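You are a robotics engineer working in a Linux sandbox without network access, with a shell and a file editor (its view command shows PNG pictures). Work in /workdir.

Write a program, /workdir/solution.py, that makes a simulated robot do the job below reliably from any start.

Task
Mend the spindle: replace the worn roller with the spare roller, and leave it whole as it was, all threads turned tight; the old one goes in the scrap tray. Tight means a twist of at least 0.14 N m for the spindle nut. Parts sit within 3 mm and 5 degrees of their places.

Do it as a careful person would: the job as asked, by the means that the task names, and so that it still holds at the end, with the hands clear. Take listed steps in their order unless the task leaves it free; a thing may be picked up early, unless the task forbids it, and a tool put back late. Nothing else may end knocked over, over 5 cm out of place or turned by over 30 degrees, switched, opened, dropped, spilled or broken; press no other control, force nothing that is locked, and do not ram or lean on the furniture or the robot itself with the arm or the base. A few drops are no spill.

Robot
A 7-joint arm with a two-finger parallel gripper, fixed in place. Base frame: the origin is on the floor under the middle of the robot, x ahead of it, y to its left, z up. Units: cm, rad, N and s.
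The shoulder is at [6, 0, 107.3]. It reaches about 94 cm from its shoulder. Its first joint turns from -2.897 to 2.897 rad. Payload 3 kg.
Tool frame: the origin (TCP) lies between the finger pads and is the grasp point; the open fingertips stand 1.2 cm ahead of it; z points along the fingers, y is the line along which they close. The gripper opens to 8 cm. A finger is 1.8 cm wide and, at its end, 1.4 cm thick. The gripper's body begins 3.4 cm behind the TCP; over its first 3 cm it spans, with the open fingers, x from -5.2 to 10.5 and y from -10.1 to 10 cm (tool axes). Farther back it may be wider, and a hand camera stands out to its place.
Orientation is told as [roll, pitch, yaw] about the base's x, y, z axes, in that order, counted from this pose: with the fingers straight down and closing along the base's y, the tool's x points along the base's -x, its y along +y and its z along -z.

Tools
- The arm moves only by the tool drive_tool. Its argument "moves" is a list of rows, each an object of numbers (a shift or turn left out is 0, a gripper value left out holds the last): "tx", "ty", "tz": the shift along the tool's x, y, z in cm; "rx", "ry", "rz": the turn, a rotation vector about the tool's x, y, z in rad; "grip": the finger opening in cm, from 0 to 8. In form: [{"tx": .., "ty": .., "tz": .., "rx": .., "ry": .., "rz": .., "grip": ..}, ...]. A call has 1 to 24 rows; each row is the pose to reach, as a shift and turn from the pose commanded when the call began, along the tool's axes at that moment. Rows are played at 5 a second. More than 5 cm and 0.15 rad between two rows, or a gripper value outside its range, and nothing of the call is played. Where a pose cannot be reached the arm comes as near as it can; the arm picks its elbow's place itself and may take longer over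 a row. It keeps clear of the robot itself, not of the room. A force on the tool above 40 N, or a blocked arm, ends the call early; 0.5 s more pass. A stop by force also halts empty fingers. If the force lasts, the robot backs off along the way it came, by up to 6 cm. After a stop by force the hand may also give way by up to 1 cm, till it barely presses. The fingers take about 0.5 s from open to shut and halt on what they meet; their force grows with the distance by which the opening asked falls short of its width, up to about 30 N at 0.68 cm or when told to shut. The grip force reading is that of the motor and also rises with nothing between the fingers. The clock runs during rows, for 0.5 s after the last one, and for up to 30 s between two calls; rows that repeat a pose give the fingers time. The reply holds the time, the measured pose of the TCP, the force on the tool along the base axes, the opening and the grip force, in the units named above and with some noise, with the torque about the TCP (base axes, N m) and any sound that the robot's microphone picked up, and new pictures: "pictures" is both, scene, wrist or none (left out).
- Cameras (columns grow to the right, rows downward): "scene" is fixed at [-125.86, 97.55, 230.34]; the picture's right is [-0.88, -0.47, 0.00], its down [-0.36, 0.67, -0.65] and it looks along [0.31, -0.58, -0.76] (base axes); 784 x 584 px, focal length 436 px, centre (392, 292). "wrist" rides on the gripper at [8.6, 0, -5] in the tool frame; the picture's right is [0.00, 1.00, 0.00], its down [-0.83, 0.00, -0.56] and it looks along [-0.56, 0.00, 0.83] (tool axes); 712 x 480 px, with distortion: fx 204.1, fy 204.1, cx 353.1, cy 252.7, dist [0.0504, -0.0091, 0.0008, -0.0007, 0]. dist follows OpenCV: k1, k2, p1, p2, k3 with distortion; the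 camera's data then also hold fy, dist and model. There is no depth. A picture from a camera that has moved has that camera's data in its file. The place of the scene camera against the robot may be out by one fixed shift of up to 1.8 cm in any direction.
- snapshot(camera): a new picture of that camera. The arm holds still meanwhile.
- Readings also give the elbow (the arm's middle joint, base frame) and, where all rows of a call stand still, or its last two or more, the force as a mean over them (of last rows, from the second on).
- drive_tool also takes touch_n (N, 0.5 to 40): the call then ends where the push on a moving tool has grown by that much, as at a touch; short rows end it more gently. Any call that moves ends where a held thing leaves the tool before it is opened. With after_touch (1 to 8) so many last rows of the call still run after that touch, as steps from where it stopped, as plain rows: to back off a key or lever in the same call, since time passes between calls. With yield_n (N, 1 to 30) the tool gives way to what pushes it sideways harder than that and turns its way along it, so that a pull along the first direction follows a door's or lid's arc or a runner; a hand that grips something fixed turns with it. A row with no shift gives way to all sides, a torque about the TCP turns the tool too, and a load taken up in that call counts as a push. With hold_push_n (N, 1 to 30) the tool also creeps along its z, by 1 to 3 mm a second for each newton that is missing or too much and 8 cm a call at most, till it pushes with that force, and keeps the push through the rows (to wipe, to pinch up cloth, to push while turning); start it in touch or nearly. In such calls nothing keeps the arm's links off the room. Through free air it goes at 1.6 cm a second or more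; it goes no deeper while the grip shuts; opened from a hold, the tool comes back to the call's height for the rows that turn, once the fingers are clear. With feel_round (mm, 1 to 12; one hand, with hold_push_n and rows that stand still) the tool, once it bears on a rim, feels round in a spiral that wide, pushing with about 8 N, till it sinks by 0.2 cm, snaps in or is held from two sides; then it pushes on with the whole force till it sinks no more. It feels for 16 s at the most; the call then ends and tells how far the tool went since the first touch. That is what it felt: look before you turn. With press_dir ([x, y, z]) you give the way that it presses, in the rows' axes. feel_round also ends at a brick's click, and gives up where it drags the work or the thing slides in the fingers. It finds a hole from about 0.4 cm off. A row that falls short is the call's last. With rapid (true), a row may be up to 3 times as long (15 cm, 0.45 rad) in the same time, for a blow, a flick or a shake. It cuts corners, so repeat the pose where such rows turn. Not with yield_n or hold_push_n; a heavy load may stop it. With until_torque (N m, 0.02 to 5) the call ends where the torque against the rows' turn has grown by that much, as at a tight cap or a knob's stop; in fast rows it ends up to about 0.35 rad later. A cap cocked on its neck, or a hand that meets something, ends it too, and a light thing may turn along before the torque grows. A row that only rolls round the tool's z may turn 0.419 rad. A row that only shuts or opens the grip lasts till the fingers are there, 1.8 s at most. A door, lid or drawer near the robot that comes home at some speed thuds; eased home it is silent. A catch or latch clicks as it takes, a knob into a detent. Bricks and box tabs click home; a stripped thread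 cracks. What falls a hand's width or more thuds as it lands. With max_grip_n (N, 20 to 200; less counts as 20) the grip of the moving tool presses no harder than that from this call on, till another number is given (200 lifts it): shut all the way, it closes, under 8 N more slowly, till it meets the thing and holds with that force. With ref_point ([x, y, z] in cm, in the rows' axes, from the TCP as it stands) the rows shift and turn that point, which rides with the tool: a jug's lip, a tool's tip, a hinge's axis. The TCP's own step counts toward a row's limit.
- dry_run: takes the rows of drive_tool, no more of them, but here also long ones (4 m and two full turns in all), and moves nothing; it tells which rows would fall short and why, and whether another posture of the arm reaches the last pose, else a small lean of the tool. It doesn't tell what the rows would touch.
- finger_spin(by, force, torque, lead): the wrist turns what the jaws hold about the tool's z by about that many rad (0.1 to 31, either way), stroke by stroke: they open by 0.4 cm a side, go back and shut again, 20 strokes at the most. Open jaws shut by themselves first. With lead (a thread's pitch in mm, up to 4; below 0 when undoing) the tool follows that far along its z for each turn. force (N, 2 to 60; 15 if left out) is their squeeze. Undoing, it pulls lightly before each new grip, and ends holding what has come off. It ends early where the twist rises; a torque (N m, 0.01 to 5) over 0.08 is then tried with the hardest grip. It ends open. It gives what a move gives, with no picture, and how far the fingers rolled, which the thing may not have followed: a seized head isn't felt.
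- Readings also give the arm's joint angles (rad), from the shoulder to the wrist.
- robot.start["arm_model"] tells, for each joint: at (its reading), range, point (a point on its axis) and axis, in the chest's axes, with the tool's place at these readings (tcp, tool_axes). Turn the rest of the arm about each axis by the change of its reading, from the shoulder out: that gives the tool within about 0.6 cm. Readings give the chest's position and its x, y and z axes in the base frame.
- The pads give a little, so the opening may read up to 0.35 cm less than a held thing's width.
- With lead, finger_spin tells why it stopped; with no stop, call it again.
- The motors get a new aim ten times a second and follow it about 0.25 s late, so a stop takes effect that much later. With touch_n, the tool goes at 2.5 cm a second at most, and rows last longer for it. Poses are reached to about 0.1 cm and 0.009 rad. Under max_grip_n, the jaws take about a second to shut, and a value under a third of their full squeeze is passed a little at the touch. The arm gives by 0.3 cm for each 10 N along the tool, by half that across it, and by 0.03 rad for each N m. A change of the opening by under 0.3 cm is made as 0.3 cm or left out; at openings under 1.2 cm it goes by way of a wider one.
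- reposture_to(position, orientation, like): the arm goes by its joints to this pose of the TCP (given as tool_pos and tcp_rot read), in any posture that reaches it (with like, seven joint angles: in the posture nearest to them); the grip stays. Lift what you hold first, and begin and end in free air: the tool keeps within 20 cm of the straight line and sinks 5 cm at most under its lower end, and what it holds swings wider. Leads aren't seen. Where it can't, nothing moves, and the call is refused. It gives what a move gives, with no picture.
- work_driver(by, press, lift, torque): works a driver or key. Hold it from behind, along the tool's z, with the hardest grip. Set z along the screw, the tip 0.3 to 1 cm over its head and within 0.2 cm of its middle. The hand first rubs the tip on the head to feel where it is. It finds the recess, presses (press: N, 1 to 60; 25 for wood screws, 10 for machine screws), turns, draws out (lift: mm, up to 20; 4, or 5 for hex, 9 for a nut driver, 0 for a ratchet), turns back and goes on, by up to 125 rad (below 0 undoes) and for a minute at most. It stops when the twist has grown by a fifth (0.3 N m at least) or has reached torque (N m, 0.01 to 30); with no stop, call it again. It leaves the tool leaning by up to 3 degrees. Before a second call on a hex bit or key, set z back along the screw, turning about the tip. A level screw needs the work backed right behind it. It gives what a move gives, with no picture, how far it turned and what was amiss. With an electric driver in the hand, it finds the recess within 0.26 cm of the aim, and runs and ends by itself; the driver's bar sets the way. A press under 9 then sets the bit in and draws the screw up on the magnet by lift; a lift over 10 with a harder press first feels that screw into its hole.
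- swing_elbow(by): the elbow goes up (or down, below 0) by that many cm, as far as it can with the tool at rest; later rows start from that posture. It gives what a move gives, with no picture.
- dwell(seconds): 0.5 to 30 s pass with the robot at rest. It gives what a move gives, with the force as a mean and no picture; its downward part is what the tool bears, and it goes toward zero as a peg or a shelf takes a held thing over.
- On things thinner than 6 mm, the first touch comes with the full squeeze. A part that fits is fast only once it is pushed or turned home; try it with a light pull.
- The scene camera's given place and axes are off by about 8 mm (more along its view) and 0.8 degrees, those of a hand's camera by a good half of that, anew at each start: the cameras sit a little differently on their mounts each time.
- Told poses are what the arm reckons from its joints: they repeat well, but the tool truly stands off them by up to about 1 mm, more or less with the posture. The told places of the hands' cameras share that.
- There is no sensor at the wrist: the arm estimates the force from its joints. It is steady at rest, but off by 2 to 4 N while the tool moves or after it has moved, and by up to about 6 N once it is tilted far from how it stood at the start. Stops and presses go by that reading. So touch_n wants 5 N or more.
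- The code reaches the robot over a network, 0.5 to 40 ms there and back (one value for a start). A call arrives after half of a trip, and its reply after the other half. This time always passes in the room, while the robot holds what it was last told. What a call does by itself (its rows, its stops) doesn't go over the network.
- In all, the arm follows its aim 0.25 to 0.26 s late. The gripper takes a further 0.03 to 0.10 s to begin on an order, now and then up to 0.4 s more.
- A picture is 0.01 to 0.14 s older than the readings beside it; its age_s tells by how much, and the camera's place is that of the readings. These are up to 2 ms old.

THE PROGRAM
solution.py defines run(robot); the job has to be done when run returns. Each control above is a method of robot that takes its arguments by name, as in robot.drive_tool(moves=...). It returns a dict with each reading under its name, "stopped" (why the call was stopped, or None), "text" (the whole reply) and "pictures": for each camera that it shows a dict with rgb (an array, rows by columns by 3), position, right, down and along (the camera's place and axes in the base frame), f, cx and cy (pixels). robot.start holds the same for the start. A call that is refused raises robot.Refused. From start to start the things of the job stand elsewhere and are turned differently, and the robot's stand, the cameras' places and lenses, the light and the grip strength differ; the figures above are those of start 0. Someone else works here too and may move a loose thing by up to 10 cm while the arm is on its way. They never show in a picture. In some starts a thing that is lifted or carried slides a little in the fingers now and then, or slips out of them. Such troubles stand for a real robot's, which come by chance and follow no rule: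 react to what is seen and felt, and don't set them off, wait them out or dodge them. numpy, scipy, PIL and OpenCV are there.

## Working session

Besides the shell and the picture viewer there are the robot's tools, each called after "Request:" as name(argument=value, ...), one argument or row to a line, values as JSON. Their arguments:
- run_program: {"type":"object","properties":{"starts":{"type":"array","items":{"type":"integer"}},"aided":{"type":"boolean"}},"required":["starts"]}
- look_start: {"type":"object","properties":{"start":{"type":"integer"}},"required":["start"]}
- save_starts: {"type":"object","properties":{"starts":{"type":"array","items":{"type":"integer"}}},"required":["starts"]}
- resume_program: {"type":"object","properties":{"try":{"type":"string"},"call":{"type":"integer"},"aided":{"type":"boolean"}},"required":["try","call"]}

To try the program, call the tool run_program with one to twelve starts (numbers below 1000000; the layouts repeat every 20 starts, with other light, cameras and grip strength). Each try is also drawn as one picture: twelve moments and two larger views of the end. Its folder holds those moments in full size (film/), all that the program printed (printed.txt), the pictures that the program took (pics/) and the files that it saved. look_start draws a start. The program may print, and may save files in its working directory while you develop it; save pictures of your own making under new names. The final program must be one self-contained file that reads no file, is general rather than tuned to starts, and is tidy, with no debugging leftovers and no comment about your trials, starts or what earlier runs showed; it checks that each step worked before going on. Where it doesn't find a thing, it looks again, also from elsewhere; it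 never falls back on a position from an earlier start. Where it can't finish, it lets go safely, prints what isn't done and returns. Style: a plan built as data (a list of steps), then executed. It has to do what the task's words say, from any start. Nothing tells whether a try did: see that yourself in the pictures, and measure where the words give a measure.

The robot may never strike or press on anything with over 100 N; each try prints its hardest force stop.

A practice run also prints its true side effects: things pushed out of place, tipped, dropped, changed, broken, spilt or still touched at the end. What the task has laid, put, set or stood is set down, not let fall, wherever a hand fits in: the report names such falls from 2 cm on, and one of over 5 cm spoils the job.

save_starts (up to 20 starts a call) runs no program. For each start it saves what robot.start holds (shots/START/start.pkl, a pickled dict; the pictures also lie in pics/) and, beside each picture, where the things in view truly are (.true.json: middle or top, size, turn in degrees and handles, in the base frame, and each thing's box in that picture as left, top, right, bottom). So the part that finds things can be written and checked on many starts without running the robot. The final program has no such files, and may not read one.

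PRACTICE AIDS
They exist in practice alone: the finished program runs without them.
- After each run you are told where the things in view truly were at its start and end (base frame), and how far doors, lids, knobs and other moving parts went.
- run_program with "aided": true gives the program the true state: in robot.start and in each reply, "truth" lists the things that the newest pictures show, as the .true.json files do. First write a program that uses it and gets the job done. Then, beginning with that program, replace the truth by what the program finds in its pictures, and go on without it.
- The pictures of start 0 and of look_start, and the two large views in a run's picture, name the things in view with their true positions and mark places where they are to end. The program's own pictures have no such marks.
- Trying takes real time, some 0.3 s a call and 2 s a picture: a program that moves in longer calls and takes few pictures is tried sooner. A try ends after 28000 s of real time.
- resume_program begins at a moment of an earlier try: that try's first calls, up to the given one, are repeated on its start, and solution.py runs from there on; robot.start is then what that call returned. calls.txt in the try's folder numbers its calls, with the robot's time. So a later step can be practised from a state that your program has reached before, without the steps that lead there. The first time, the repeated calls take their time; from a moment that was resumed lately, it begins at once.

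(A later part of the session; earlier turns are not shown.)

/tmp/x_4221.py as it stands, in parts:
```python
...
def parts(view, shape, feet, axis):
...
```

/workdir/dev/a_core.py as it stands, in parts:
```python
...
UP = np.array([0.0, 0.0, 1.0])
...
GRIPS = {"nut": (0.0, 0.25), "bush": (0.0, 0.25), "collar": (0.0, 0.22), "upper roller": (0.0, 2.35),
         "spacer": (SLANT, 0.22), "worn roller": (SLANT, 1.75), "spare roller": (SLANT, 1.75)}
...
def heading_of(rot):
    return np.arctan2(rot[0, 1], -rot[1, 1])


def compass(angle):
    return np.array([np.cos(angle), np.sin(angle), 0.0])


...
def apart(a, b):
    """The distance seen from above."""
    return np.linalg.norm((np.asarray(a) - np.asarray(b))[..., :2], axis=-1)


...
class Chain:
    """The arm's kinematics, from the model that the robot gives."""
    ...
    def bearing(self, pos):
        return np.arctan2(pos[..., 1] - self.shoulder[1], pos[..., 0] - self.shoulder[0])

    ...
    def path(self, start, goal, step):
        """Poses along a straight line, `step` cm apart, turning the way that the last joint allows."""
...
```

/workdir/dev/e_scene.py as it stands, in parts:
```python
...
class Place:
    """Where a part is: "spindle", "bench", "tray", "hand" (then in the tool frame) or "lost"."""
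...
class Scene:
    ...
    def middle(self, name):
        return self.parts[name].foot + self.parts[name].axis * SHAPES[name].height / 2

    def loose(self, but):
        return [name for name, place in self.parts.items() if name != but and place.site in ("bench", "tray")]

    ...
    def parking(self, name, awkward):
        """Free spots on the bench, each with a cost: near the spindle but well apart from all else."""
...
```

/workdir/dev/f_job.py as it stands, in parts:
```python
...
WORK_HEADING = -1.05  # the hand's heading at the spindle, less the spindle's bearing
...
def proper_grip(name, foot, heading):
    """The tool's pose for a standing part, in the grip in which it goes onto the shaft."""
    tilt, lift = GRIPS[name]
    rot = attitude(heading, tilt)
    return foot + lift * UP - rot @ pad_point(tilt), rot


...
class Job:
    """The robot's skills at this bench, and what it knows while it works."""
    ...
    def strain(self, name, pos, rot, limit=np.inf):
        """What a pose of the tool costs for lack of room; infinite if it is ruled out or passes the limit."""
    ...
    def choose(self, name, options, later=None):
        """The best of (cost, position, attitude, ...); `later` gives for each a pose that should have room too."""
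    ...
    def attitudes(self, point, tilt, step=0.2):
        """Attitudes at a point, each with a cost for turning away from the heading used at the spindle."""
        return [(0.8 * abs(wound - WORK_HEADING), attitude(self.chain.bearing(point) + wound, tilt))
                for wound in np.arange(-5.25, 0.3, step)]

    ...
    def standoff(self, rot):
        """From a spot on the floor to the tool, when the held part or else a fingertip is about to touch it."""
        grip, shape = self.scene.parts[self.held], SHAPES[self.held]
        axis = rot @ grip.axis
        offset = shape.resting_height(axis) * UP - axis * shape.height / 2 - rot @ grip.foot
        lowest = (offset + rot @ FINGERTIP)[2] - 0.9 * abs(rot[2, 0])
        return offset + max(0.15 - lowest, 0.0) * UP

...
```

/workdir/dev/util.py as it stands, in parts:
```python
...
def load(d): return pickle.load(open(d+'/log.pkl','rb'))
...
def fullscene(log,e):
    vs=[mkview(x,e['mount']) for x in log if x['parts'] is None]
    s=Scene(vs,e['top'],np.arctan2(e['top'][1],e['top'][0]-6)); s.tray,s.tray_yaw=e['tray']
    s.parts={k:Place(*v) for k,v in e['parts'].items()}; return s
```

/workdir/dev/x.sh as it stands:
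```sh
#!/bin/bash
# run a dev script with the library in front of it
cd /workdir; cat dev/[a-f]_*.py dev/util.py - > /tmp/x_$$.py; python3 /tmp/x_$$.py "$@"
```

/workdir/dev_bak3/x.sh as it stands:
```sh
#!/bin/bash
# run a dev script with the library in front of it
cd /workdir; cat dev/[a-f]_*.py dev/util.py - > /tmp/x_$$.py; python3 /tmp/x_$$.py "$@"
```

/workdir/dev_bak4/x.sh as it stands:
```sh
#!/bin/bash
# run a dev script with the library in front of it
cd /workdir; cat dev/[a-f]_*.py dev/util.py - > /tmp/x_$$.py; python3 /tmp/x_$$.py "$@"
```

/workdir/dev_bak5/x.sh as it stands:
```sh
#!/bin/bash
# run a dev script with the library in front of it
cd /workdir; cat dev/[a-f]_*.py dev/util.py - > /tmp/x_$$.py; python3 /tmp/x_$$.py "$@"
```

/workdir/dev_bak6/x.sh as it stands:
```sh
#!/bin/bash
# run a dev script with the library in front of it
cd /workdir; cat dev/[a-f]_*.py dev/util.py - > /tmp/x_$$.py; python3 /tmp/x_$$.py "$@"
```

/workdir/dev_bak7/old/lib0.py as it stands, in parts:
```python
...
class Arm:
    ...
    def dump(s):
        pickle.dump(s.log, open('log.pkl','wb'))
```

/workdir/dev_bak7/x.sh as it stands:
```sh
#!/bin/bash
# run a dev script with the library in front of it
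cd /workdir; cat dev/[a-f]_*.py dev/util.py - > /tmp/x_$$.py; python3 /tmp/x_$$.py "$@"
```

```bash
cd /workdir; grep "SLIP\|TROUBLE\|EVENT drive\|close \|closed\|set down\|neighbour\|missing" runs/041_start2113/notes.txt | sed -n 33,75p | cut -c1-150
```

```text
c292 p83 t863 TROUBLE spacer the fingers missed the spacer
c320 p94 t916 neighbour upper roller 0.667 [0.14 0.35 0.00] [0.00 0.00 1.00]
c325 p96 t949 close spacer 0.266 [-0.16 -0.28 0.06] [1.00 0.03 -0.05]
c331 p96 t971 closed 2.000 0.000 30.100 [-1.20 1.70 3.10] [0.93 0.78 -0.41 2.10 -0.18 -0.06 0.84]
c332 p96 t973 TROUBLE spacer the fingers missed the spacer
c360 p107 t1028 neighbour upper roller 0.676 [0.26 0.11 0.00] [0.00 0.00 1.00]
c366 p109 t1065 close spacer 0.592 [-1.01 -0.09 -0.82] [-0.17 0.02 0.98]
c366 p109 t1065 TROUBLE spacer there is no room for the hand at the spacer
c396 p121 t1132 neighbour upper roller 0.675 [0.02 0.01 0.00] [0.00 0.00 1.00]
c402 p123 t1166 close spacer 0.400 [1.65 0.76 -0.00] [0.40 -0.91 0.07]
c402 p123 t1166 TROUBLE spacer there is no room for the hand at the spacer
c429 p134 t1220 neighbour bush 0.618 [-0.16 0.10 0.00] [0.00 0.00 1.00]
c429 p134 t1220 neighbour upper roller 0.687 [0.01 -0.02 0.00] [0.00 0.00 1.00]
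c429 p134 t1220 TROUBLE spacer there is no room for the hand at the spacer
c456 p146 t1318 neighbour bush 0.354 [-0.11 -0.25 0.90] [0.00 1.00 0.00]
c456 p146 t1318 neighbour upper roller 0.682 [0.05 -0.06 0.00] [0.00 0.00 1.00]
c461 p148 t1360 close spacer 0.345 [-0.46 1.04 -1.00] [0.00 0.00 1.00]
c466 p148 t1367 closed 2.000 1.690 39.800 [-2.60 -0.30 2.20] [0.64 0.90 -0.04 1.55 0.06 0.70 -1.52]
c471 p149 t1388 set down spacer [0.07 0.07 -0.02] [-2.00 0.40 1.70]
c474 p150 t1390 close spacer 0.387 [-1.35 0.65 1.11] [0.89 -0.45 -0.10]
c481 p152 t1409 close spacer 0.326 [1.05 -0.47 -1.11] [0.00 0.00 1.00]
c491 p152 t1431 closed 2.000 1.670 40.000 [-2.10 1.90 3.60] [1.18 1.24 -0.06 0.99 -0.88 1.06 -1.12]
c496 p153 t1449 set down spacer [0.07 0.06 -0.06] [-2.30 1.20 5.60]
c499 p154 t1451 close spacer 0.379 [0.08 -0.08 0.00] [0.00 0.00 1.00]
c507 p155 t1464 closed 3.200 3.040 39.800 [-0.50 1.60 3.80] [0.94 0.78 -0.11 1.59 -1.06 0.74 -1.17]
c521 p158 t1491 set down worn roller [0.06 0.04 0.20] [-2.20 0.20 4.10]
c524 p159 t1493 close worn roller 0.741 [-0.30 -0.01 0.00] [0.00 0.00 1.00]
c530 p161 t1506 close spare roller 0.748 [0.05 -0.04 0.00] [0.00 0.00 1.00]
c537 p161 t1513 closed 3.200 3.100 39.800 [-2.10 0.90 3.10] [0.86 0.61 -0.06 2.10 -1.48 0.69 -0.64]
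c538 p161 t1514 EVENT drive_tool stopped in row 5: the held thing left the tool; the commanded pose is now the measured one [50.09 36.20 82.72] []
c538 p161 t1514 SLIP spare roller [50.09 36.20 82.72]
c551 p166 t1541 close spare roller 0.756 [0.04 -0.04 0.00] [0.00 0.00 1.00]
c555 p166 t1547 closed 3.200 3.080 39.900 [-1.10 1.30 2.30] [0.84 0.61 -0.04 2.09 -1.48 0.69 -0.64]
c556 p166 t1548 EVENT drive_tool stopped in row 4: the held thing left the tool; the commanded pose is now the measured one [50.34 36.48 81.71] []
c556 p166 t1548 SLIP spare roller [50.34 36.48 81.71]
c569 p171 t1576 close spare roller 0.748 [0.08 0.00 0.00] [0.00 0.00 1.00]
c573 p171 t1582 closed 3.200 3.040 40.200 [-2.20 0.50 3.40] [0.83 0.61 -0.02 2.09 -1.49 0.71 -0.64]
c593 p174 t1621 close spacer 0.381 [-0.64 0.10 1.01] [0.37 -0.93 -0.01]
c598 p174 t1638 closed 2.000 1.670 40.000 [-3.40 -0.50 1.50] [0.78 1.10 0.26 1.22 -0.09 0.73 -0.99]
c599 p174 t1640 EVENT drive_tool stopped in row 9: the held thing left the tool; the commanded pose is now the measured one [48.00 64.35 86.30] []
c599 p174 t1640 SLIP spacer [48.00 64.35 86.30]
c609 p177 t1650 neighbour collar 0.728 [-0.01 0.02 0.00] [0.00 0.00 1.00]
c614 p179 t1687 close spacer 0.281 [0.27 0.19 1.00] [0.75 -0.66 -0.00]
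```

```bash
cd /workdir; cat > /tmp/park.py <<'EOF'
import os
done={}
for d in sorted(glob.glob('runs/04[01]_start*'))[::-1]+sorted(glob.glob('runs/03[0789]_start*'))[::-1]+sorted(glob.glob('runs/028_start*')):
    s=int(d.split('start')[1])
    if s%20 in done or not os.path.exists(d+'/log.pkl'): continue
    L=load(d); log=L['log']
    if len(log)<18 or log[-1]['top'] is None: continue
    e=[x for x in log if x['parts']][0]
    sc=fullscene(log,e); done[s%20]=(sc,L['start'])
pickle.dump(done,open('/tmp/scenes.pkl','wb')); print(len(done))
EOF
dev/x.sh < /tmp/park.py
cat > /tmp/park2.py <<'EOF'
import copy
done=pickle.load(open('/tmp/scenes.pkl','rb'))
W=[float(x) for x in sys.argv[1:]]
for w in W:
  E=[];S=[];N=[]
  for l in sorted(done):
    sc,start=copy.deepcopy(done[l])
    j=Job.__new__(Job); j.chain=Chain(start); j.scene=sc; j.blocked=[]; j.awkward=[]; j.heading=j.chain.bearing(sc.top)+WORK_HEADING
    n=sc.leaflet[1]*[1,1,0]; n/=np.linalg.norm(n)
    true=max((compass(sc.yaw+k*np.pi/2) for k in range(4)),key=lambda v:v@n)
    out=[]
    for name in ('nut','bush','collar','upper roller','spacer'):
        pos,rot=proper_grip(name,sc.parts[name].foot,j.heading)
        j.held=name; sc.parts[name]=Place('hand',(sc.parts[name].foot-pos)@rot,UP@rot)
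        ways=[(c,j.standoff(r),r) for c,r in j.attitudes(sc.base,GRIPS[name][0])]
        options=[(c+m+w*max((spot-sc.base)@n-5,0),spot+o,r,spot) for c,spot in sc.parking(name,[]) for m,o,r in ways]
        pos,rot,spot=j.choose(name,options,lambda _,axes,spot:proper_grip(name,spot,heading_of(axes)))
        near=min(apart(spot,sc.middle(o)) for o in sc.loose(name))
        S.append(j.strain(name,pos,rot)); E.append(19-(spot-sc.base)@true); N.append(near)
        sc.parts[name]=Place('bench',spot,UP); out.append(f'{E[-1]:.0f}/{S[-1]:.1f}')
    print(l,out,end=' | ' if l%2==0 else '\n')
  E=np.array(E); r=np.array([9,9,14,15,18,21,35,48,35]); 
  print('w',w,'edge mean',E.mean(),'<9:',(E<9).mean(),'risk',np.mean([np.arccos(np.minimum(e/r,1)).sum()/np.pi/110 for e in E]),'strain',np.mean(S),np.max(S),'near',np.mean(N),np.min(N))
EOF
dev/x.sh 0 0.3 < /tmp/park2.py
```

```text
20
Still running in the background as job /tmp/bash_jobs.1000/a176f6f80cd7 (pid 13739).
```

```bash
cat /tmp/bash_jobs.1000/a176f6f80cd7/stdout /tmp/bash_jobs.1000/a176f6f80cd7/stderr | sed "s/'//g"
```

```text
20
0 [21/0.3, 30/0.1, 7/3.7, 6/3.2, 10/0.0] | 1 [23/0.7, 30/0.0, 7/0.9, 8/1.7, 19/0.0]
2 [24/0.0, 10/0.0, 16/0.0, 7/0.0, 16/0.0] | 3 [8/0.1, 30/0.0, 9/0.2, 6/0.5, 4/0.0]
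4 [15/0.0, 7/0.2, 6/0.0, 5/0.0, 21/0.4] | 5 [7/0.1, 12/0.0, 5/0.0, 6/0.0, 4/0.0]
6 [7/0.0, 6/0.0, 7/0.1, 7/0.0, 11/0.0] | 7 [15/0.0, 6/0.0, 4/0.0, 5/0.0, 21/0.0]
8 [15/0.0, 7/0.0, 6/0.0, 5/0.0, 21/0.5] | 9 [14/0.0, 12/0.1, 25/0.0, 5/0.0, 18/0.0]
10 [15/0.3, 7/1.4, 7/0.8, 5/0.0, 6/0.0] | 11 [20/0.1, 25/0.0, 7/1.9, 5/0.8, 13/0.0]
12 [18/0.0, 27/0.0, 9/1.0, 9/0.3, 5/0.0] | 13 [7/0.0, 22/0.0, 5/0.1, 22/0.0, 7/0.0]
14 [15/0.2, 8/0.6, 18/0.0, 7/0.1, 2/0.0] | 15 [14/0.0, 7/0.3, 7/0.0, 6/0.2, 7/0.1]
16 [6/0.0, 17/0.0, 4/0.0, 5/0.0, 23/0.0] | 17 [20/0.0, 6/0.0, 13/0.0, 5/0.0, 33/0.2]
18 [24/0.0, 11/0.2, 16/0.0, 31/0.1, 4/0.0] | 19 [12/0.0, 7/0.9, 7/0.9, 5/0.2, 4/0.0]
w 0.0 edge mean 11.880061965537616 <9: 0.55 risk 0.022306780483884077 strain 0.23604587623097317 3.6616884887610506 near 11.217191512104726 6.708203932499369
0 [21/0.3, 30/0.1, 13/1.9, 8/3.1, 7/0.1] | 1 [23/0.7, 30/0.0, 16/2.0, 8/1.4, 7/0.0]
2 [24/0.0, 13/0.0, 16/0.0, 16/0.0, 9/0.0] | 3 [30/0.0, 10/0.1, 7/0.5, 8/0.0, 8/0.0]
4 [15/0.0, 16/0.0, 8/0.0, 6/0.0, 8/0.9] | 5 [12/0.0, 7/0.1, 12/0.0, 6/0.0, 4/0.0]
6 [11/0.0, 7/0.0, 23/0.0, 10/0.0, 31/3.8] | 7 [15/0.0, 14/0.0, 6/0.0, 5/0.0, 23/1.9]
8 [15/0.0, 7/0.0, 18/0.0, 5/0.0, 29/1.4] | 9 [14/0.0, 25/0.0, 18/0.0, 19/0.5, 10/0.0]
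10 [15/0.3, 8/1.3, 7/0.8, 6/0.0, 6/0.0] | 11 [20/0.1, 25/0.0, 33/0.0, 8/1.2, 15/0.1]
12 [18/0.0, 27/0.0, 12/0.3, 12/0.0, 9/0.0] | 13 [22/0.0, 19/0.0, 7/0.0, 5/0.0, 7/1.8]
14 [15/0.2, 18/0.0, 8/0.7, 8/0.0, 7/0.0] | 15 [14/0.0, 13/0.0, 7/0.3, 5/0.0, 7/0.0]
16 [17/0.0, 19/0.0, 7/0.3, 5/0.0, 7/0.0] | 17 [20/0.0, 14/0.0, 26/0.0, 19/0.0, 8/0.0]
18 [24/0.0, 16/0.0, 31/0.6, 22/0.0, 10/0.3] | 19 [14/0.0, 26/0.0, 7/0.9, 31/1.4, 7/0.0]
w 0.3 edge mean 14.209913180060882 <9: 0.4 risk 0.018862796947324047 strain 0.29664848835179675 3.8352724981261606 near 11.01395369007673 6.708203932499369
```

```bash
cd /workdir; ls; wc -l dev/*.py; cat dev/final.sh; cat dev/build.sh
```

```text
__pycache__
dev
dev_bak1
dev_bak2
dev_bak3
dev_bak4
dev_bak5
dev_bak6
dev_bak7
notes.txt
pics
runs
shots
sol_021.py
solution.py
start0
   299 dev/a_core.py
    76 dev/b_view.py
    67 dev/c_fit.py
   170 dev/d_find.py
   267 dev/e_scene.py
   789 dev/f_job.py
    29 dev/h_drop.py
    31 dev/h_far.py
    11 dev/h_makeshift.py
    30 dev/h_shaft.py
    10 dev/h_survey.py
    31 dev/h_tumble.py
    14 dev/h_twist.py
    19 dev/h_unwind.py
    48 dev/kin.py
    13 dev/mont.py
    31 dev/ortho.py
    25 dev/s1.py
    14 dev/summ.py
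    19 dev/t1.py
    14 dev/t2.py
    14 dev/t3.py
    38 dev/util.py
    32 dev/z_debug.py
  2091 total
#!/bin/bash
cd /workdir; cat dev/[a-f]_*.py | grep -v "^ *note(" > ${1:-solution.py}; python3 -m py_compile ${1:-solution.py}
#!/bin/bash
cd /workdir; cat dev/[a-f]_*.py dev/z_debug.py $@ > solution.py; python3 -m py_compile solution.py
```

```bash
cd /workdir; cat dev/a_core.py dev/e_scene.py
```

```text
"""Mend the spindle: swap the worn roller for the spare one and screw the nut tight again.

Lengths are in cm and angles in rad. A part's place is the middle of its lower face (its foot).
The hand's attitude is a heading (the compass direction of its camera side) and a tilt (camera
side up). Parts near the shaft's end are gripped from above. Deeper ones are gripped with the
hand tilted, so that the shaft passes between the palm and the camera.
"""
from collections import namedtuple
from contextlib import suppress
from dataclasses import dataclass, replace
from functools import cached_property, lru_cache

import cv2
import numpy as np
from scipy import ndimage
from scipy.optimize import least_squares
from scipy.spatial.transform import Rotation

UP = np.array([0.0, 0.0, 1.0])
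FINGERTIP = np.array([0.0, 0.0, 1.2])
FINGERS_DOWN = np.diag([-1.0, 1.0, -1.0])
FLAT = np.eye(3)[:2]
SLANT = np.pi / 4
SWEEP = 2.0  # the bearing up to which the arm keeps clear of the robot's mast
TOUCH, BUMP = 8.0, 14.0  # N
# Level directions in which the axis of a fallen part is tried.
LYING = np.array([(np.cos(angle), np.sin(angle), 0.0) for angle in np.arange(12) * np.pi / 12])


@dataclass(frozen=True)
class Shape:
    """A round part with a bore."""
    radius: float
    height: float
    bore: float
    colour: str
    neck: float = 0.0  # height of a slimmer boss at the foot

    def resting_height(self, axis):
        """How high over the floor the middle is when the part touches it."""
        return self.radius * np.hypot(axis[..., 0], axis[..., 1]) + self.height / 2 * np.abs(axis[..., 2])


SHAPES = {
    "nut": Shape(1.36, 1.45, 0.44, "brass", 0.45),
    "bush": Shape(0.9, 1.2, 0.53, "bronze"),
    "collar": Shape(1.25, 1.0, 0.53, "pale"),
    "upper roller": Shape(1.6, 3.4, 0.53, "black"),
    "spacer": Shape(1.0, 1.2, 0.53, "pale"),
    "worn roller": Shape(1.6, 3.4, 0.53, "pale"),
    "spare roller": Shape(1.6, 3.4, 0.53, "black"),
}
# The hand's tilt for each part, and how high over its foot the pads end.
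GRIPS = {"nut": (0.0, 0.25), "bush": (0.0, 0.25), "collar": (0.0, 0.22), "upper roller": (0.0, 2.35),
         "spacer": (SLANT, 0.22), "worn roller": (SLANT, 1.75), "spare roller": (SLANT, 1.75)}
# Heights on the spindle, counted from the top face of the tight nut.
SEATS = {"nut": -1.45, "bush": -2.68, "collar": -3.68, "upper roller": -7.07, "spacer": -8.27,
         "worn roller": -11.67, "spare roller": -11.67}
SHAFT_END, SHAFT_SHOULDER, BENCH = -0.35, -1.48, -19.87
PITCH = 1.25  # mm
NECK_RADIUS = 0.8
NUT_CAUGHT = -0.72  # the nut's foot after its first turn on the thread
# What stays put: radius and height of gear, lower roller, lower spacer and shaft.
STAND = [(2.4, 3.7), (1.6, 7.0), (1.0, 8.2), (0.55, 19.6)]
# Half length, half width and height.
PLATE, CLAMP, TRAY = np.array([[5.0, 3.4, 0.5], [2.6, 2.3, 2.5], [5.7, 5.2, 3.0]])
TRAY_FLOOR = 0.4
LEAFLET_LEAN, LEAFLET_HEIGHT = 1.0, 27.0
# Balls along the forearm: how far back from the wrist, how far to the side, and the radius.
FOREARM = [(38, 0, 7), (32, 0, 6.5), (27, 0, 6.5), (23, 1, 6.5), (19, 5, 5), (15, 7, 4.8), (11, 8, 4.8),
           (7, 8, 4.8), (0, 8, 6), (0, 4, 6), (0, 0, 6)]


class Trouble(Exception):
    """A step did not work out."""


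class NoRoom(Trouble):
    """The hand does not fit in where it is needed."""


class Slipped(Trouble):
    """The held part left the fingers."""


def turn(vector):
    return Rotation.from_rotvec(vector).as_matrix()


def turn_vector(matrix):
    return Rotation.from_matrix(matrix).as_rotvec()


def attitude(heading, tilt=0.0):
    """The tool's axes, as columns, for a heading and a tilt."""
    return turn(UP * (heading + np.pi)) @ FINGERS_DOWN @ turn([0.0, tilt, 0.0])


def heading_of(rot):
    return np.arctan2(rot[0, 1], -rot[1, 1])


def compass(angle):
    return np.array([np.cos(angle), np.sin(angle), 0.0])


def level(point, z):
    """The point at height z over or under another."""
    return np.array([point[0], point[1], z])


def apart(a, b):
    """The distance seen from above."""
    return np.linalg.norm((np.asarray(a) - np.asarray(b))[..., :2], axis=-1)


def past_box(points, middle, yaw, size):
    """How far the points are outside a box, seen from above; negative inside."""
    return np.max(np.abs((points - middle) @ turn(UP * yaw))[..., :2] - size[:2], axis=-1)


def pad_point(tilt):
    """The lowest point of the pads, in the tool frame; a gripped part's axis runs through it."""
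    return FINGERTIP - [0.9 * np.sign(round(tilt, 1)), 0.0, 0.0]


def grid(*axes):
    """All combinations of these coordinates, one to a row."""
    return np.stack(np.meshgrid(*axes, indexing="ij"), -1).reshape(-1, len(axes))


def span(reach, step):
    """Evenly spaced values from -reach to reach."""
    count = int(round(reach / step))
    return np.arange(-count, count + 1) * step


# ------------------------------------------------------------------------------------ the arm

class Chain:
    """The arm's kinematics, from the model that the robot gives."""

    def __init__(self, start):
        model, chest = start["arm_model"], np.array(start["chest position"])
        self.rest = np.array(model["at"])
        self.low, self.high = np.array(model["range"]).T
        self.points = np.array(model["point"]) + chest
        axes = np.array(model["axis"])
        self.axes = axes / np.linalg.norm(axes, axis=1, keepdims=True)
        self.tcp = np.array(model["tcp"]) + chest
        self.rot = np.array(model["tool_axes"]).T
        self.shoulder = self.points[1]

    def forward(self, joints):
        """The tool's place and axes, and a point and the direction of each joint's axis."""
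        rot, shift, points, axes = np.eye(3), np.zeros(3), [], []
        for step, point, axis in zip(turn(self.axes * (joints - self.rest)[:, None]),
                                     self.points, self.axes):
            points.append(rot @ point + shift)
            axes.append(rot @ axis)
            rot = rot @ step
            shift = points[-1] - rot @ point
        return rot @ self.tcp + shift, rot @ self.rot, np.array(points), np.array(axes)

    def bulk(self, joints):
        """Centres and radii of balls that fill the forearm and the wrist."""
        _, _, points, axes = self.forward(joints)
        centres = [points[5] - back * axes[4] + aside * axes[5] for back, aside, _ in FOREARM]
        centres += [points[6] - back * axes[6] for back in (3, 7, 11, 14)] + [(points[5] + points[6]) / 2]
        return np.array(centres), np.array([radius for _, _, radius in FOREARM] + [5.2] * 5)

    def bearing(self, pos):
        return np.arctan2(pos[..., 1] - self.shoulder[1], pos[..., 0] - self.shoulder[0])

    def wound(self, pos, rot):
        """The heading less the bearing, counted the way in which the last joint winds up."""
        return (heading_of(rot) - self.bearing(pos) + 5.5) % (2 * np.pi) - 5.5

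    def solve(self, pos, rot, margin=0.15):
        """Joint angles with the elbow up, or None if they come near an end of their range."""
        joints = np.array([self.bearing(pos), 0.2, 0.0, 2.0, 0.0, 1.0, -np.pi - self.wound(pos, rot)])
        for _ in range(40):
            tcp, now, points, axes = self.forward(joints)
            error = np.r_[(pos - tcp) / 30, turn_vector(rot @ now.T)]
            if np.abs(error).max() < 2e-3:
                room = np.minimum(joints - self.low, self.high - joints).min()
                return joints if room > margin and joints[3] > 0.7 else None
            jacobian = np.vstack([np.cross(axes, tcp - points).T / 30, axes.T])
            jacobian[:, 2] = 0
            step = jacobian.T @ np.linalg.solve(jacobian @ jacobian.T + 1e-3 * np.eye(6), error)
            joints = joints + step * min(1.0, 0.4 / np.abs(step).max())
        return None

    def reaches(self, pos, rot):
        return self.solve(pos, rot, margin=0.05) is not None

    def path(self, start, goal, step):
        """Poses along a straight line, `step` cm apart, turning the way that the last joint allows."""
        (origin, first), (pos, rot) = start, goal
        swing = self.wound(pos, rot) + self.bearing(pos) - self.wound(origin, first) - self.bearing(origin)
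        rest = turn_vector((turn(UP * swing) @ first).T @ rot)
        count = int(max(np.linalg.norm(pos - origin) / step, (abs(swing) + np.linalg.norm(rest)) / 0.12)) + 1
        return [(origin + (pos - origin) * t, turn(UP * swing * t) @ first @ turn(rest * t))
                for t in np.arange(1, count + 1) / count]

    def passes(self, poses):
        """Whether the straight lines from each of these poses to the next stay within reach."""
        return all(self.reaches(*pose) for start, goal in zip(poses, poses[1:])
                   for pose in self.path(start, goal, 3.0)[::-2])


class Arm:
    """Moves the tool to poses in the base frame."""

    def __init__(self, robot):
        self.robot = robot
        self.chain = Chain(robot.start)
        self.read(robot.start)
        self.aim_pos, self.aim_rot = self.pos, self.rot
        self.held_width = 0.0

    def read(self, reply):
        self.reply = reply
        self.pos = np.array(reply["tool_pos"], float)
        self.rot = Rotation.from_euler("xyz", reply["tcp_rot"]).as_matrix() @ FINGERS_DOWN
        self.opening = reply["opening"]
        self.joints = np.array(reply["joint angles"])

    def call(self, control, **arguments):
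        """Runs one of the robot's own routines and takes up the pose in which it ends."""
        self.read(getattr(self.robot, control)(**arguments))
        self.aim_pos, self.aim_rot = self.pos, self.rot
        return self.reply["text"]

    def move(self, pos, rot=None, step=3.0, grip=None, touch=None):
        """Goes straight to a pose. Tells whether a touch ended the move."""
        path = self.chain.path((self.aim_pos, self.aim_rot), (pos, self.aim_rot if rot is None else rot), step)
        return any(self.play(path[i:i + 24], grip, touch) for i in range(0, len(path), 24))

    def play(self, path, grip=None, touch=None):
        """Drives through a list of poses in one call. Tells whether a touch ended it."""
        origin, first = self.aim_pos, self.aim_rot
        rows = [dict(zip(("tx", "ty", "tz", "rx", "ry", "rz"),
                         np.r_[first.T @ (pos - origin), turn_vector(first.T @ rot)].tolist()))
                for pos, rot in path]
        if grip is not None:
            rows[0]["grip"] = float(grip)
        options = {"touch_n": touch} if touch else {}
        text = self.call("drive_tool", moves=rows, **options)
        stopped = self.reply["stopped"]
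        if "left the tool" in (stopped or "") or self.opening < self.held_width - 0.6:
            raise Slipped("the part slipped out of the fingers")
        if "out of reach" in text:
            raise Trouble("a pose is out of reach")
        if stopped and not touch:
            raise Trouble("the arm met something")
        if not stopped:
            pos, rot = path[-1]
            self.aim_pos = (pos + self.pos) / 2
            self.aim_rot = rot @ turn(turn_vector(rot.T @ self.rot) / 2)
        return bool(stopped)

    def settle(self, pos, rot=None, step=1.5, within=0.04):
        """Goes to a pose and trims away what the readings show to be missing."""
        rot = self.aim_rot if rot is None else rot
        self.move(pos, rot, step)
        for _ in range(3):
            askew = turn_vector(self.rot.T @ rot)
            if self.reply["wrist_force"][2] > BUMP:
                raise Trouble("something is in the way")
            if apart(pos, self.pos) < within and abs(pos[2] - self.pos[2]) < 0.08 \
                    and np.linalg.norm(askew) < 0.006:
                break
            self.move(self.aim_pos + pos - self.pos, self.aim_rot @ turn(askew))

    def set_height(self, z, step=3.0, touch=None):
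        return self.move(level(self.aim_pos, z), step=step, touch=touch)

    def fingers(self, opening):
        self.held_width = 0.0
        self.play([(self.aim_pos, self.aim_rot)] * 3, grip=opening)

    def take_posture(self, joints):
        """Goes by the joints to a posture in free air. Tells whether the robot found a way."""
        pos, rot = self.chain.forward(joints)[:2]
        try:
            self.call("reposture_to", position=pos.tolist(), like=joints.tolist(),
                      orientation=Rotation.from_matrix(rot @ FINGERS_DOWN).as_euler("xyz").tolist())
        except self.robot.Refused:
            return False
        return True

    def reposture(self, pos, rot):
        """Goes to a pose in free air, with the elbow up."""
        joints = self.chain.solve(pos, rot, margin=0.05)
        if joints is None:
            raise Trouble("a pose is out of reach")
        if not self.take_posture(joints):
            self.move(pos, rot)


# ----------------------------------------------------------------------------------- the bench

SEEN, CLEAR = 0.3, 0.36  # scores from which a part counts as seen on the bench and on the shaft
MAP_REACH, MAP_STEP = 64, 0.25
WORKSPACE = 29  # farther from the spindle, parts are looked for on bare bench only ...
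NEARBY = 4  # ... or this near to where they are expected


@dataclass(frozen=True)
class Place:
    """Where a part is: "spindle", "bench", "tray", "hand" (then in the tool frame) or "lost"."""
    site: str
    foot: np.ndarray
    axis: np.ndarray
    heading: float = None  # a heading of the hand that is known to have room there
    unsure: bool = False  # it may rest in any way, as after a fall

    @property
    def upright(self):
        return self.axis[2] > 0.93

    def flipped(self, shape):
        return replace(self, foot=self.foot + shape.height * self.axis, axis=-self.axis)


@lru_cache(maxsize=None)
def hand_points(opening):
    """Points that fill the fingers, the palm, the camera and the wrist, in the tool frame."""
    half = opening / 2
    boxes = [[(-0.9, 0.9), (half, half + 1.5), (-1, 1.2)], [(-1, 1), (half, half + 2.8), (-3.4, -1)],
             [(-2.1, 2.1), (0, 10.1), (-4.4, -3.4)], [(-3.1, 3.1), (0, 10.1), (-11, -4.45)],
             [(-5.3, -3.5), (0, 2.6), (-10, -4.45)], [(3.5, 11), (0, 2.6), (-11.5, -5)],
             [(8, 11), (0, 2.6), (-5, -4)], [(-5.3, 5.3), (0, 5.3), (-26, -11.5)]]
    points = np.vstack([grid(*[np.linspace(a, b, int((b - a) / 1.4) + 2) for a, b in box]) for box in boxes])
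    return np.vstack([points, points * [1, -1, 1]])


class Scene:
    """What is known of the bench and of the things on it."""

    def __init__(self, views, top, bearing):
        self.top = top
        self.base = top + BENCH * UP
        self.yaw = find_plate(views, self.base)
        self.parts = {name: Place("spindle", self.seat(name), UP) for name in SEATS}
        self.parts["spare roller"] = Place("lost", self.base, UP)
        offsets = grid(span(MAP_REACH, MAP_STEP), span(MAP_REACH, MAP_STEP), [0.0])
        slopes = agreed_slopes(views, (self.base + offsets).reshape(round(len(offsets) ** 0.5), -1, 3))
        self.edge_distance = MAP_STEP * ndimage.distance_transform_edt(np.linalg.norm(slopes, axis=(2, 3)) < 0.045)
        near = np.abs(offsets).max(1) <= 36
        self.leaflet = find_leaning(views, self.base, offsets[near],
                                    np.nan_to_num(slopes).reshape(-1, 3, 2)[near], bearing)
        self.tray = self.tray_yaw = None

    def seat(self, name):
        return self.top + SEATS[name] * UP

    def middle(self, name):
        return self.parts[name].foot + self.parts[name].axis * SHAPES[name].height / 2

    def loose(self, but):
        return [name for name, place in self.parts.items() if name != but and place.site in ("bench", "tray")]

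    def bare(self, points):
        """How far round these points the bench was bare at the survey."""
        cells = ((points - self.base)[:, :2] + MAP_REACH) / MAP_STEP
        return ndimage.map_coordinates(self.edge_distance, cells.T, order=0)

    def clutter(self, points):
        """The share of the low ones of these points that are on other people's things, away from the spindle."""
        low = points[(points[:, 2] < self.base[2] + 1.7) & (apart(points, self.base) > WORKSPACE - 3)]
        return np.mean(np.clip(1 - self.bare(low) / 0.8, 0, 1)) if len(low) else 0.0

    def past_tray(self, points):
        if self.tray is None:
            return np.full(points.shape[:-1], np.inf)
        return past_box(points, self.tray, self.tray_yaw, TRAY)

    def before_leaflet(self, points):
        return (points - self.leaflet[0]) @ self.leaflet[1]

    def floor(self, points, margin=0.0):
        """These points, brought down to the bench, the spindle's plate or the tray's floor."""
        height = np.maximum(TRAY_FLOOR * (self.past_tray(points) < 0),
                            PLATE[2] * (past_box(points, self.base, self.yaw, PLATE) < margin))
        return points * [1, 1, 0] + (self.base[2] + height)[..., None] * UP

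    def resting(self, shape, spots, axis):
        """The feet of parts that rest with their middles over these spots."""
        return self.floor(spots) + shape.resting_height(axis)[..., None] * UP - axis * shape.height / 2

    def site_at(self, point):
        return "tray" if self.past_tray(point) < 0 else "bench"

    def gap(self, points, but, radii=0.0):
        """The least distance from points or balls to anything on the bench but one part."""
        if np.any(points[:, 2] - self.floor(points, 0.15)[:, 2] < 0.1):
            return 0.0
        solids = [(apart(points, self.base) - radius, height) for radius, height in STAND]
        solids += [(past_box(points, self.base, self.yaw, CLAMP), CLAMP[2]),
                   (self.before_leaflet(points), LEAFLET_HEIGHT),
                   (np.abs(self.past_tray(points) + 0.3) - 0.3, TRAY[2])]
        for name, place in self.parts.items():
            if name != but and place.site in ("spindle", "bench", "tray"):
                shape, middle, lean = SHAPES[name], self.middle(name), apart(place.axis, 0 * UP)
                solids.append((apart(points, middle) - np.hypot(shape.radius, lean * shape.height / 2),
                               middle[2] - self.base[2] + max(shape.height / 2, lean * shape.radius)))
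        above = points[:, 2] - self.base[2]
        return min((np.hypot(np.maximum(aside, 0), np.maximum(above - height, 0)) - radii).min()
                   for aside, height in solids)

    def in_sight(self, view, points):
        """Whether a picture shows these points, with neither hand nor spindle in the way."""
        sight = view.pos - points
        reach = np.minimum((self.top[2] - points[..., 2]) / sight[..., 2], 1.0)
        share = np.sum((self.top - points)[..., :2] * sight[..., :2], -1) / (apart(sight, 0 * UP) ** 2 + 1e-9)
        past = apart(points + np.clip(share, 0, reach)[..., None] * sight, self.top) > 2.0
        return past & view.inside(view.project(points), 10) & ~view.hidden(points)

    def behind_parts(self, view, points, but):
        """Whether any loose part but one covers these points in a picture."""
        rays = (points - view.pos) / np.linalg.norm(points - view.pos, axis=-1, keepdims=True)
        covered = np.zeros(len(points), bool)
        for name in self.loose(but):
            place, shape = self.parts[name], SHAPES[name]
            for share in (0.2, 0.6, 1.0):
                centre = place.foot + share * shape.height * place.axis
                covered |= np.linalg.norm(np.cross(rays, centre - view.pos), axis=-1) < shape.radius
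        return covered

    def spot_tray(self, views, centre, reach):
        """Whether the tray shows near a point. Its known place holds unless another fits clearly better."""
        def score(poses):
            return np.mean([tray_score(view, poses, self.base[2], self.in_sight) for view in views], 0)

        spot = reddest_spot(views, centre, reach, self.in_sight)
        pose, best = climb(score, np.r_[spot[:2], 0.0], np.eye(3), (3.0, 3.0, 16), 0.6, 0.1)
        least = 0.3
        if self.tray is not None:
            near, fit = climb(score, np.r_[self.tray[:2], 10 * self.tray_yaw], np.eye(3), 0.4, 0.2, 0.1)
            if fit > best - 0.2:
                pose, best, least = near, fit, 0.5
        note('tray', best, pose)
        if best > least:
            self.tray, self.tray_yaw = level(pose, self.base[2]), pose[2] / 10
        return best > 0.3

    def spot_part(self, name, views, centre, reach, axes, shunned=()):
        """The best match for a loose part within reach of a point, as (score, place).

        A spot counts for less if it is far off, if it was never bare, and each time it was tried in vain.
        """
        shape = SHAPES[name]
        spots = self.floor(centre + grid(span(reach, 0.2), span(reach, 0.2), [0.0]))
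        middles, busy = spots + UP * shape.height * 0.7, []
        for view in views:
            edges = np.linalg.norm([view.sample(slope, view.project(middles)) for slope in view.slope], axis=(0, 2))
            edges = np.minimum(edges, 0.1).reshape(round(len(spots) ** 0.5), -1)
            seen = self.in_sight(view, middles) & ~self.behind_parts(view, middles, name)
            busy.append(ndimage.gaussian_filter(edges, 4).ravel() * seen)
        bare, slim = self.bare(spots), min(shape.radius, shape.height / 2) - 0.3
        busy = np.sort(busy, axis=0)[-2:][0] * (1 + (bare > 1)) / (20 + apart(spots, centre))
        busy *= (self.before_leaflet(spots) > 0) & (past_box(spots, self.base, self.yaw, CLAMP) > slim) \
            & (np.abs(self.past_tray(spots) + 0.2) > 0.5) \
            & ((bare > 2.5) | (apart(spots, self.base) < WORKSPACE) | (apart(spots, centre) < NEARBY))
        for other in self.loose(name):
            busy *= apart(spots, self.middle(other)) > SHAPES[other].radius + slim
        best = np.argsort(-busy)[:10000]
        spots = spots[best[busy[best] > 0]]
        if not len(spots):
            return 0.0, None

        def score(points, axis):
            doubt = (0.002 * apart(points, centre) + 0.08 * np.clip(2.0 - self.bare(points), 0, 1.5)
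                     + sum(0.15 * (apart(points, spot) < 2) for spot in shunned))
            return part_score(views, shape, self.resting(shape, points, axis), axis, all_round=True) - doubt

        found = []
        for axis in axes:
            scores = np.concatenate([score(spots[i:i + 2500], axis) for i in range(0, len(spots), 2500)])
            spot, best = climb(lambda points: score(points, axis), spots[np.argmax(scores)], FLAT, 0.3, 0.1)
            found.append((best, Place(self.site_at(spot), self.resting(shape, spot, axis), axis)))
        return max(found, key=lambda item: item[0])

    def novelties(self, pairs, chain):
        """Up to three spots within reach where something small shows now, in pairs of pictures from then and now."""
        spots = level(chain.shoulder, self.base[2] + 1.0) + grid(span(88, 0.4), span(88, 0.4), [0.0])
        side, signs = round(len(spots) ** 0.5), []

        def blur(image, width):
            return cv2.GaussianBlur(image, (0, 0), width)

        def detail(image):
            return blur(np.linalg.norm(blur(image, 1) - blur(image, 7), axis=-1), 2)

        for pair in pairs:
            then, now = (view.colour(spots).reshape(side, side, 3) for view in pair)
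            sign = detail(now - then) * (detail(now) > detail(then))
            signs.append(sign.ravel() * self.in_sight(pair[0], spots) * self.in_sight(pair[1], spots))
        sign = np.sort(signs, axis=0)[-2:][0]
        sign *= (apart(spots, chain.shoulder) < 88) & (np.abs(chain.bearing(spots)) < SWEEP + 0.1) \
            & (self.before_leaflet(spots) > 0) & (self.past_tray(spots) > 2)
        for known in (self.base, *map(self.middle, self.loose(None))):
            sign *= apart(spots, known) > 7
        for _ in range(3):
            best = np.argmax(sign)
            note('novelty', sign[best], spots[best])
            if sign[best] > 0.08:
                yield spots[best]
            sign *= apart(spots, spots[best]) > NEARBY

    def record_fall(self, name, place, views):
        """Takes in where a part has come to rest, and finds anew those next to it, which it may have knocked."""
        self.parts[name] = replace(place, unsure=True)
        for other in self.loose(name):
            if self.parts[other].site == "bench" and apart(self.middle(other), self.middle(name)) < 8:
                score, place = self.spot_part(other, views, self.middle(other), 15, [UP, *LYING])
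                note('neighbour', other, score, place and place.foot - self.parts[other].foot, place and place.axis)
                if score > SEEN:
                    self.parts[other] = replace(place, unsure=True)

    def refit(self, name, view, reach):
        """A loose part's outline fitted anew near its known place, as (score, place)."""
        place, shape = self.parts[name], SHAPES[name]
        axis = UP if place.upright else place.axis
        spot, score = climb(lambda spots: part_score([view], shape, self.resting(shape, spots, axis), axis),
                            self.middle(name), FLAT, reach, 0.08)
        return score, replace(place, foot=self.resting(shape, spot, axis), axis=axis)

    def refit_fallen(self, name, view):
        """As `refit`, for a part that may stand, lie or lean in any way."""
        shape = SHAPES[name]

        def pose(numbers):
            axis = turn(numbers[..., 2:] @ FLAT)[..., 2]
            return self.resting(shape, numbers[..., :2] @ FLAT, axis), axis

        def score(numbers):
            return part_score([view], shape, *pose(numbers), all_round=True)

        leans = [0 * UP, *(np.pi / 2 * LYING)]
        if shape.neck:
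            leans += [*(-np.pi / 2 * LYING), np.pi * LYING[0]]
        fits = [climb(score, np.r_[self.middle(name)[:2], lean[:2]], np.eye(4)[:2], 1.0, 0.08, 0.04)
                for lean in leans]
        if shape.neck and fits[0][1] < fits[-1][1] + 0.13:
            del fits[0]  # an upturned neck has faint edges, so upright has to win clearly
        numbers, plain = max(fits, key=lambda fit: fit[1])
        leaning, best = climb(score, numbers, np.eye(4), 0.3, 0.1, 0.025)
        foot, axis = pose(leaning if best > plain + 0.08 or numbers[2:].any() else numbers)
        return best, replace(self.parts[name], site=self.site_at(foot), foot=foot, axis=axis)

    def parking(self, name, awkward):
        """Free spots on the bench, each with a cost: near the spindle but well apart from all else."""
        spots = self.base + grid(span(21, 1.5), span(21, 1.5), [0.0])
        tall = SHAPES[name].height > 2
        distance = apart(spots, self.base)
        rooms = [(self.bare(spots), 2.0, 4.0), (self.past_tray(spots), 4.0, 8.0 if tall else 6.0),
                 (self.before_leaflet(spots), 3.0, 5.0), (distance, 8.5, 11.0)]
        rooms += [(apart(spots, self.middle(other)), 5.0, 14.0 if tall and other == "spare roller" else
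                   9.0 if SHAPES[other].height > 2 or tall else 7.0) for other in self.loose(name)]
        cost = 0.3 * distance + sum(np.maximum(wanted - room, 0) for room, _, wanted in rooms)
        cost += sum(2.0 * (apart(spots, spot) < 3) for spot in awkward)
        free = np.all([room > least for room, least, _ in rooms], axis=0) & (distance < 22)
        return list(zip(cost[free], spots[free]))
```

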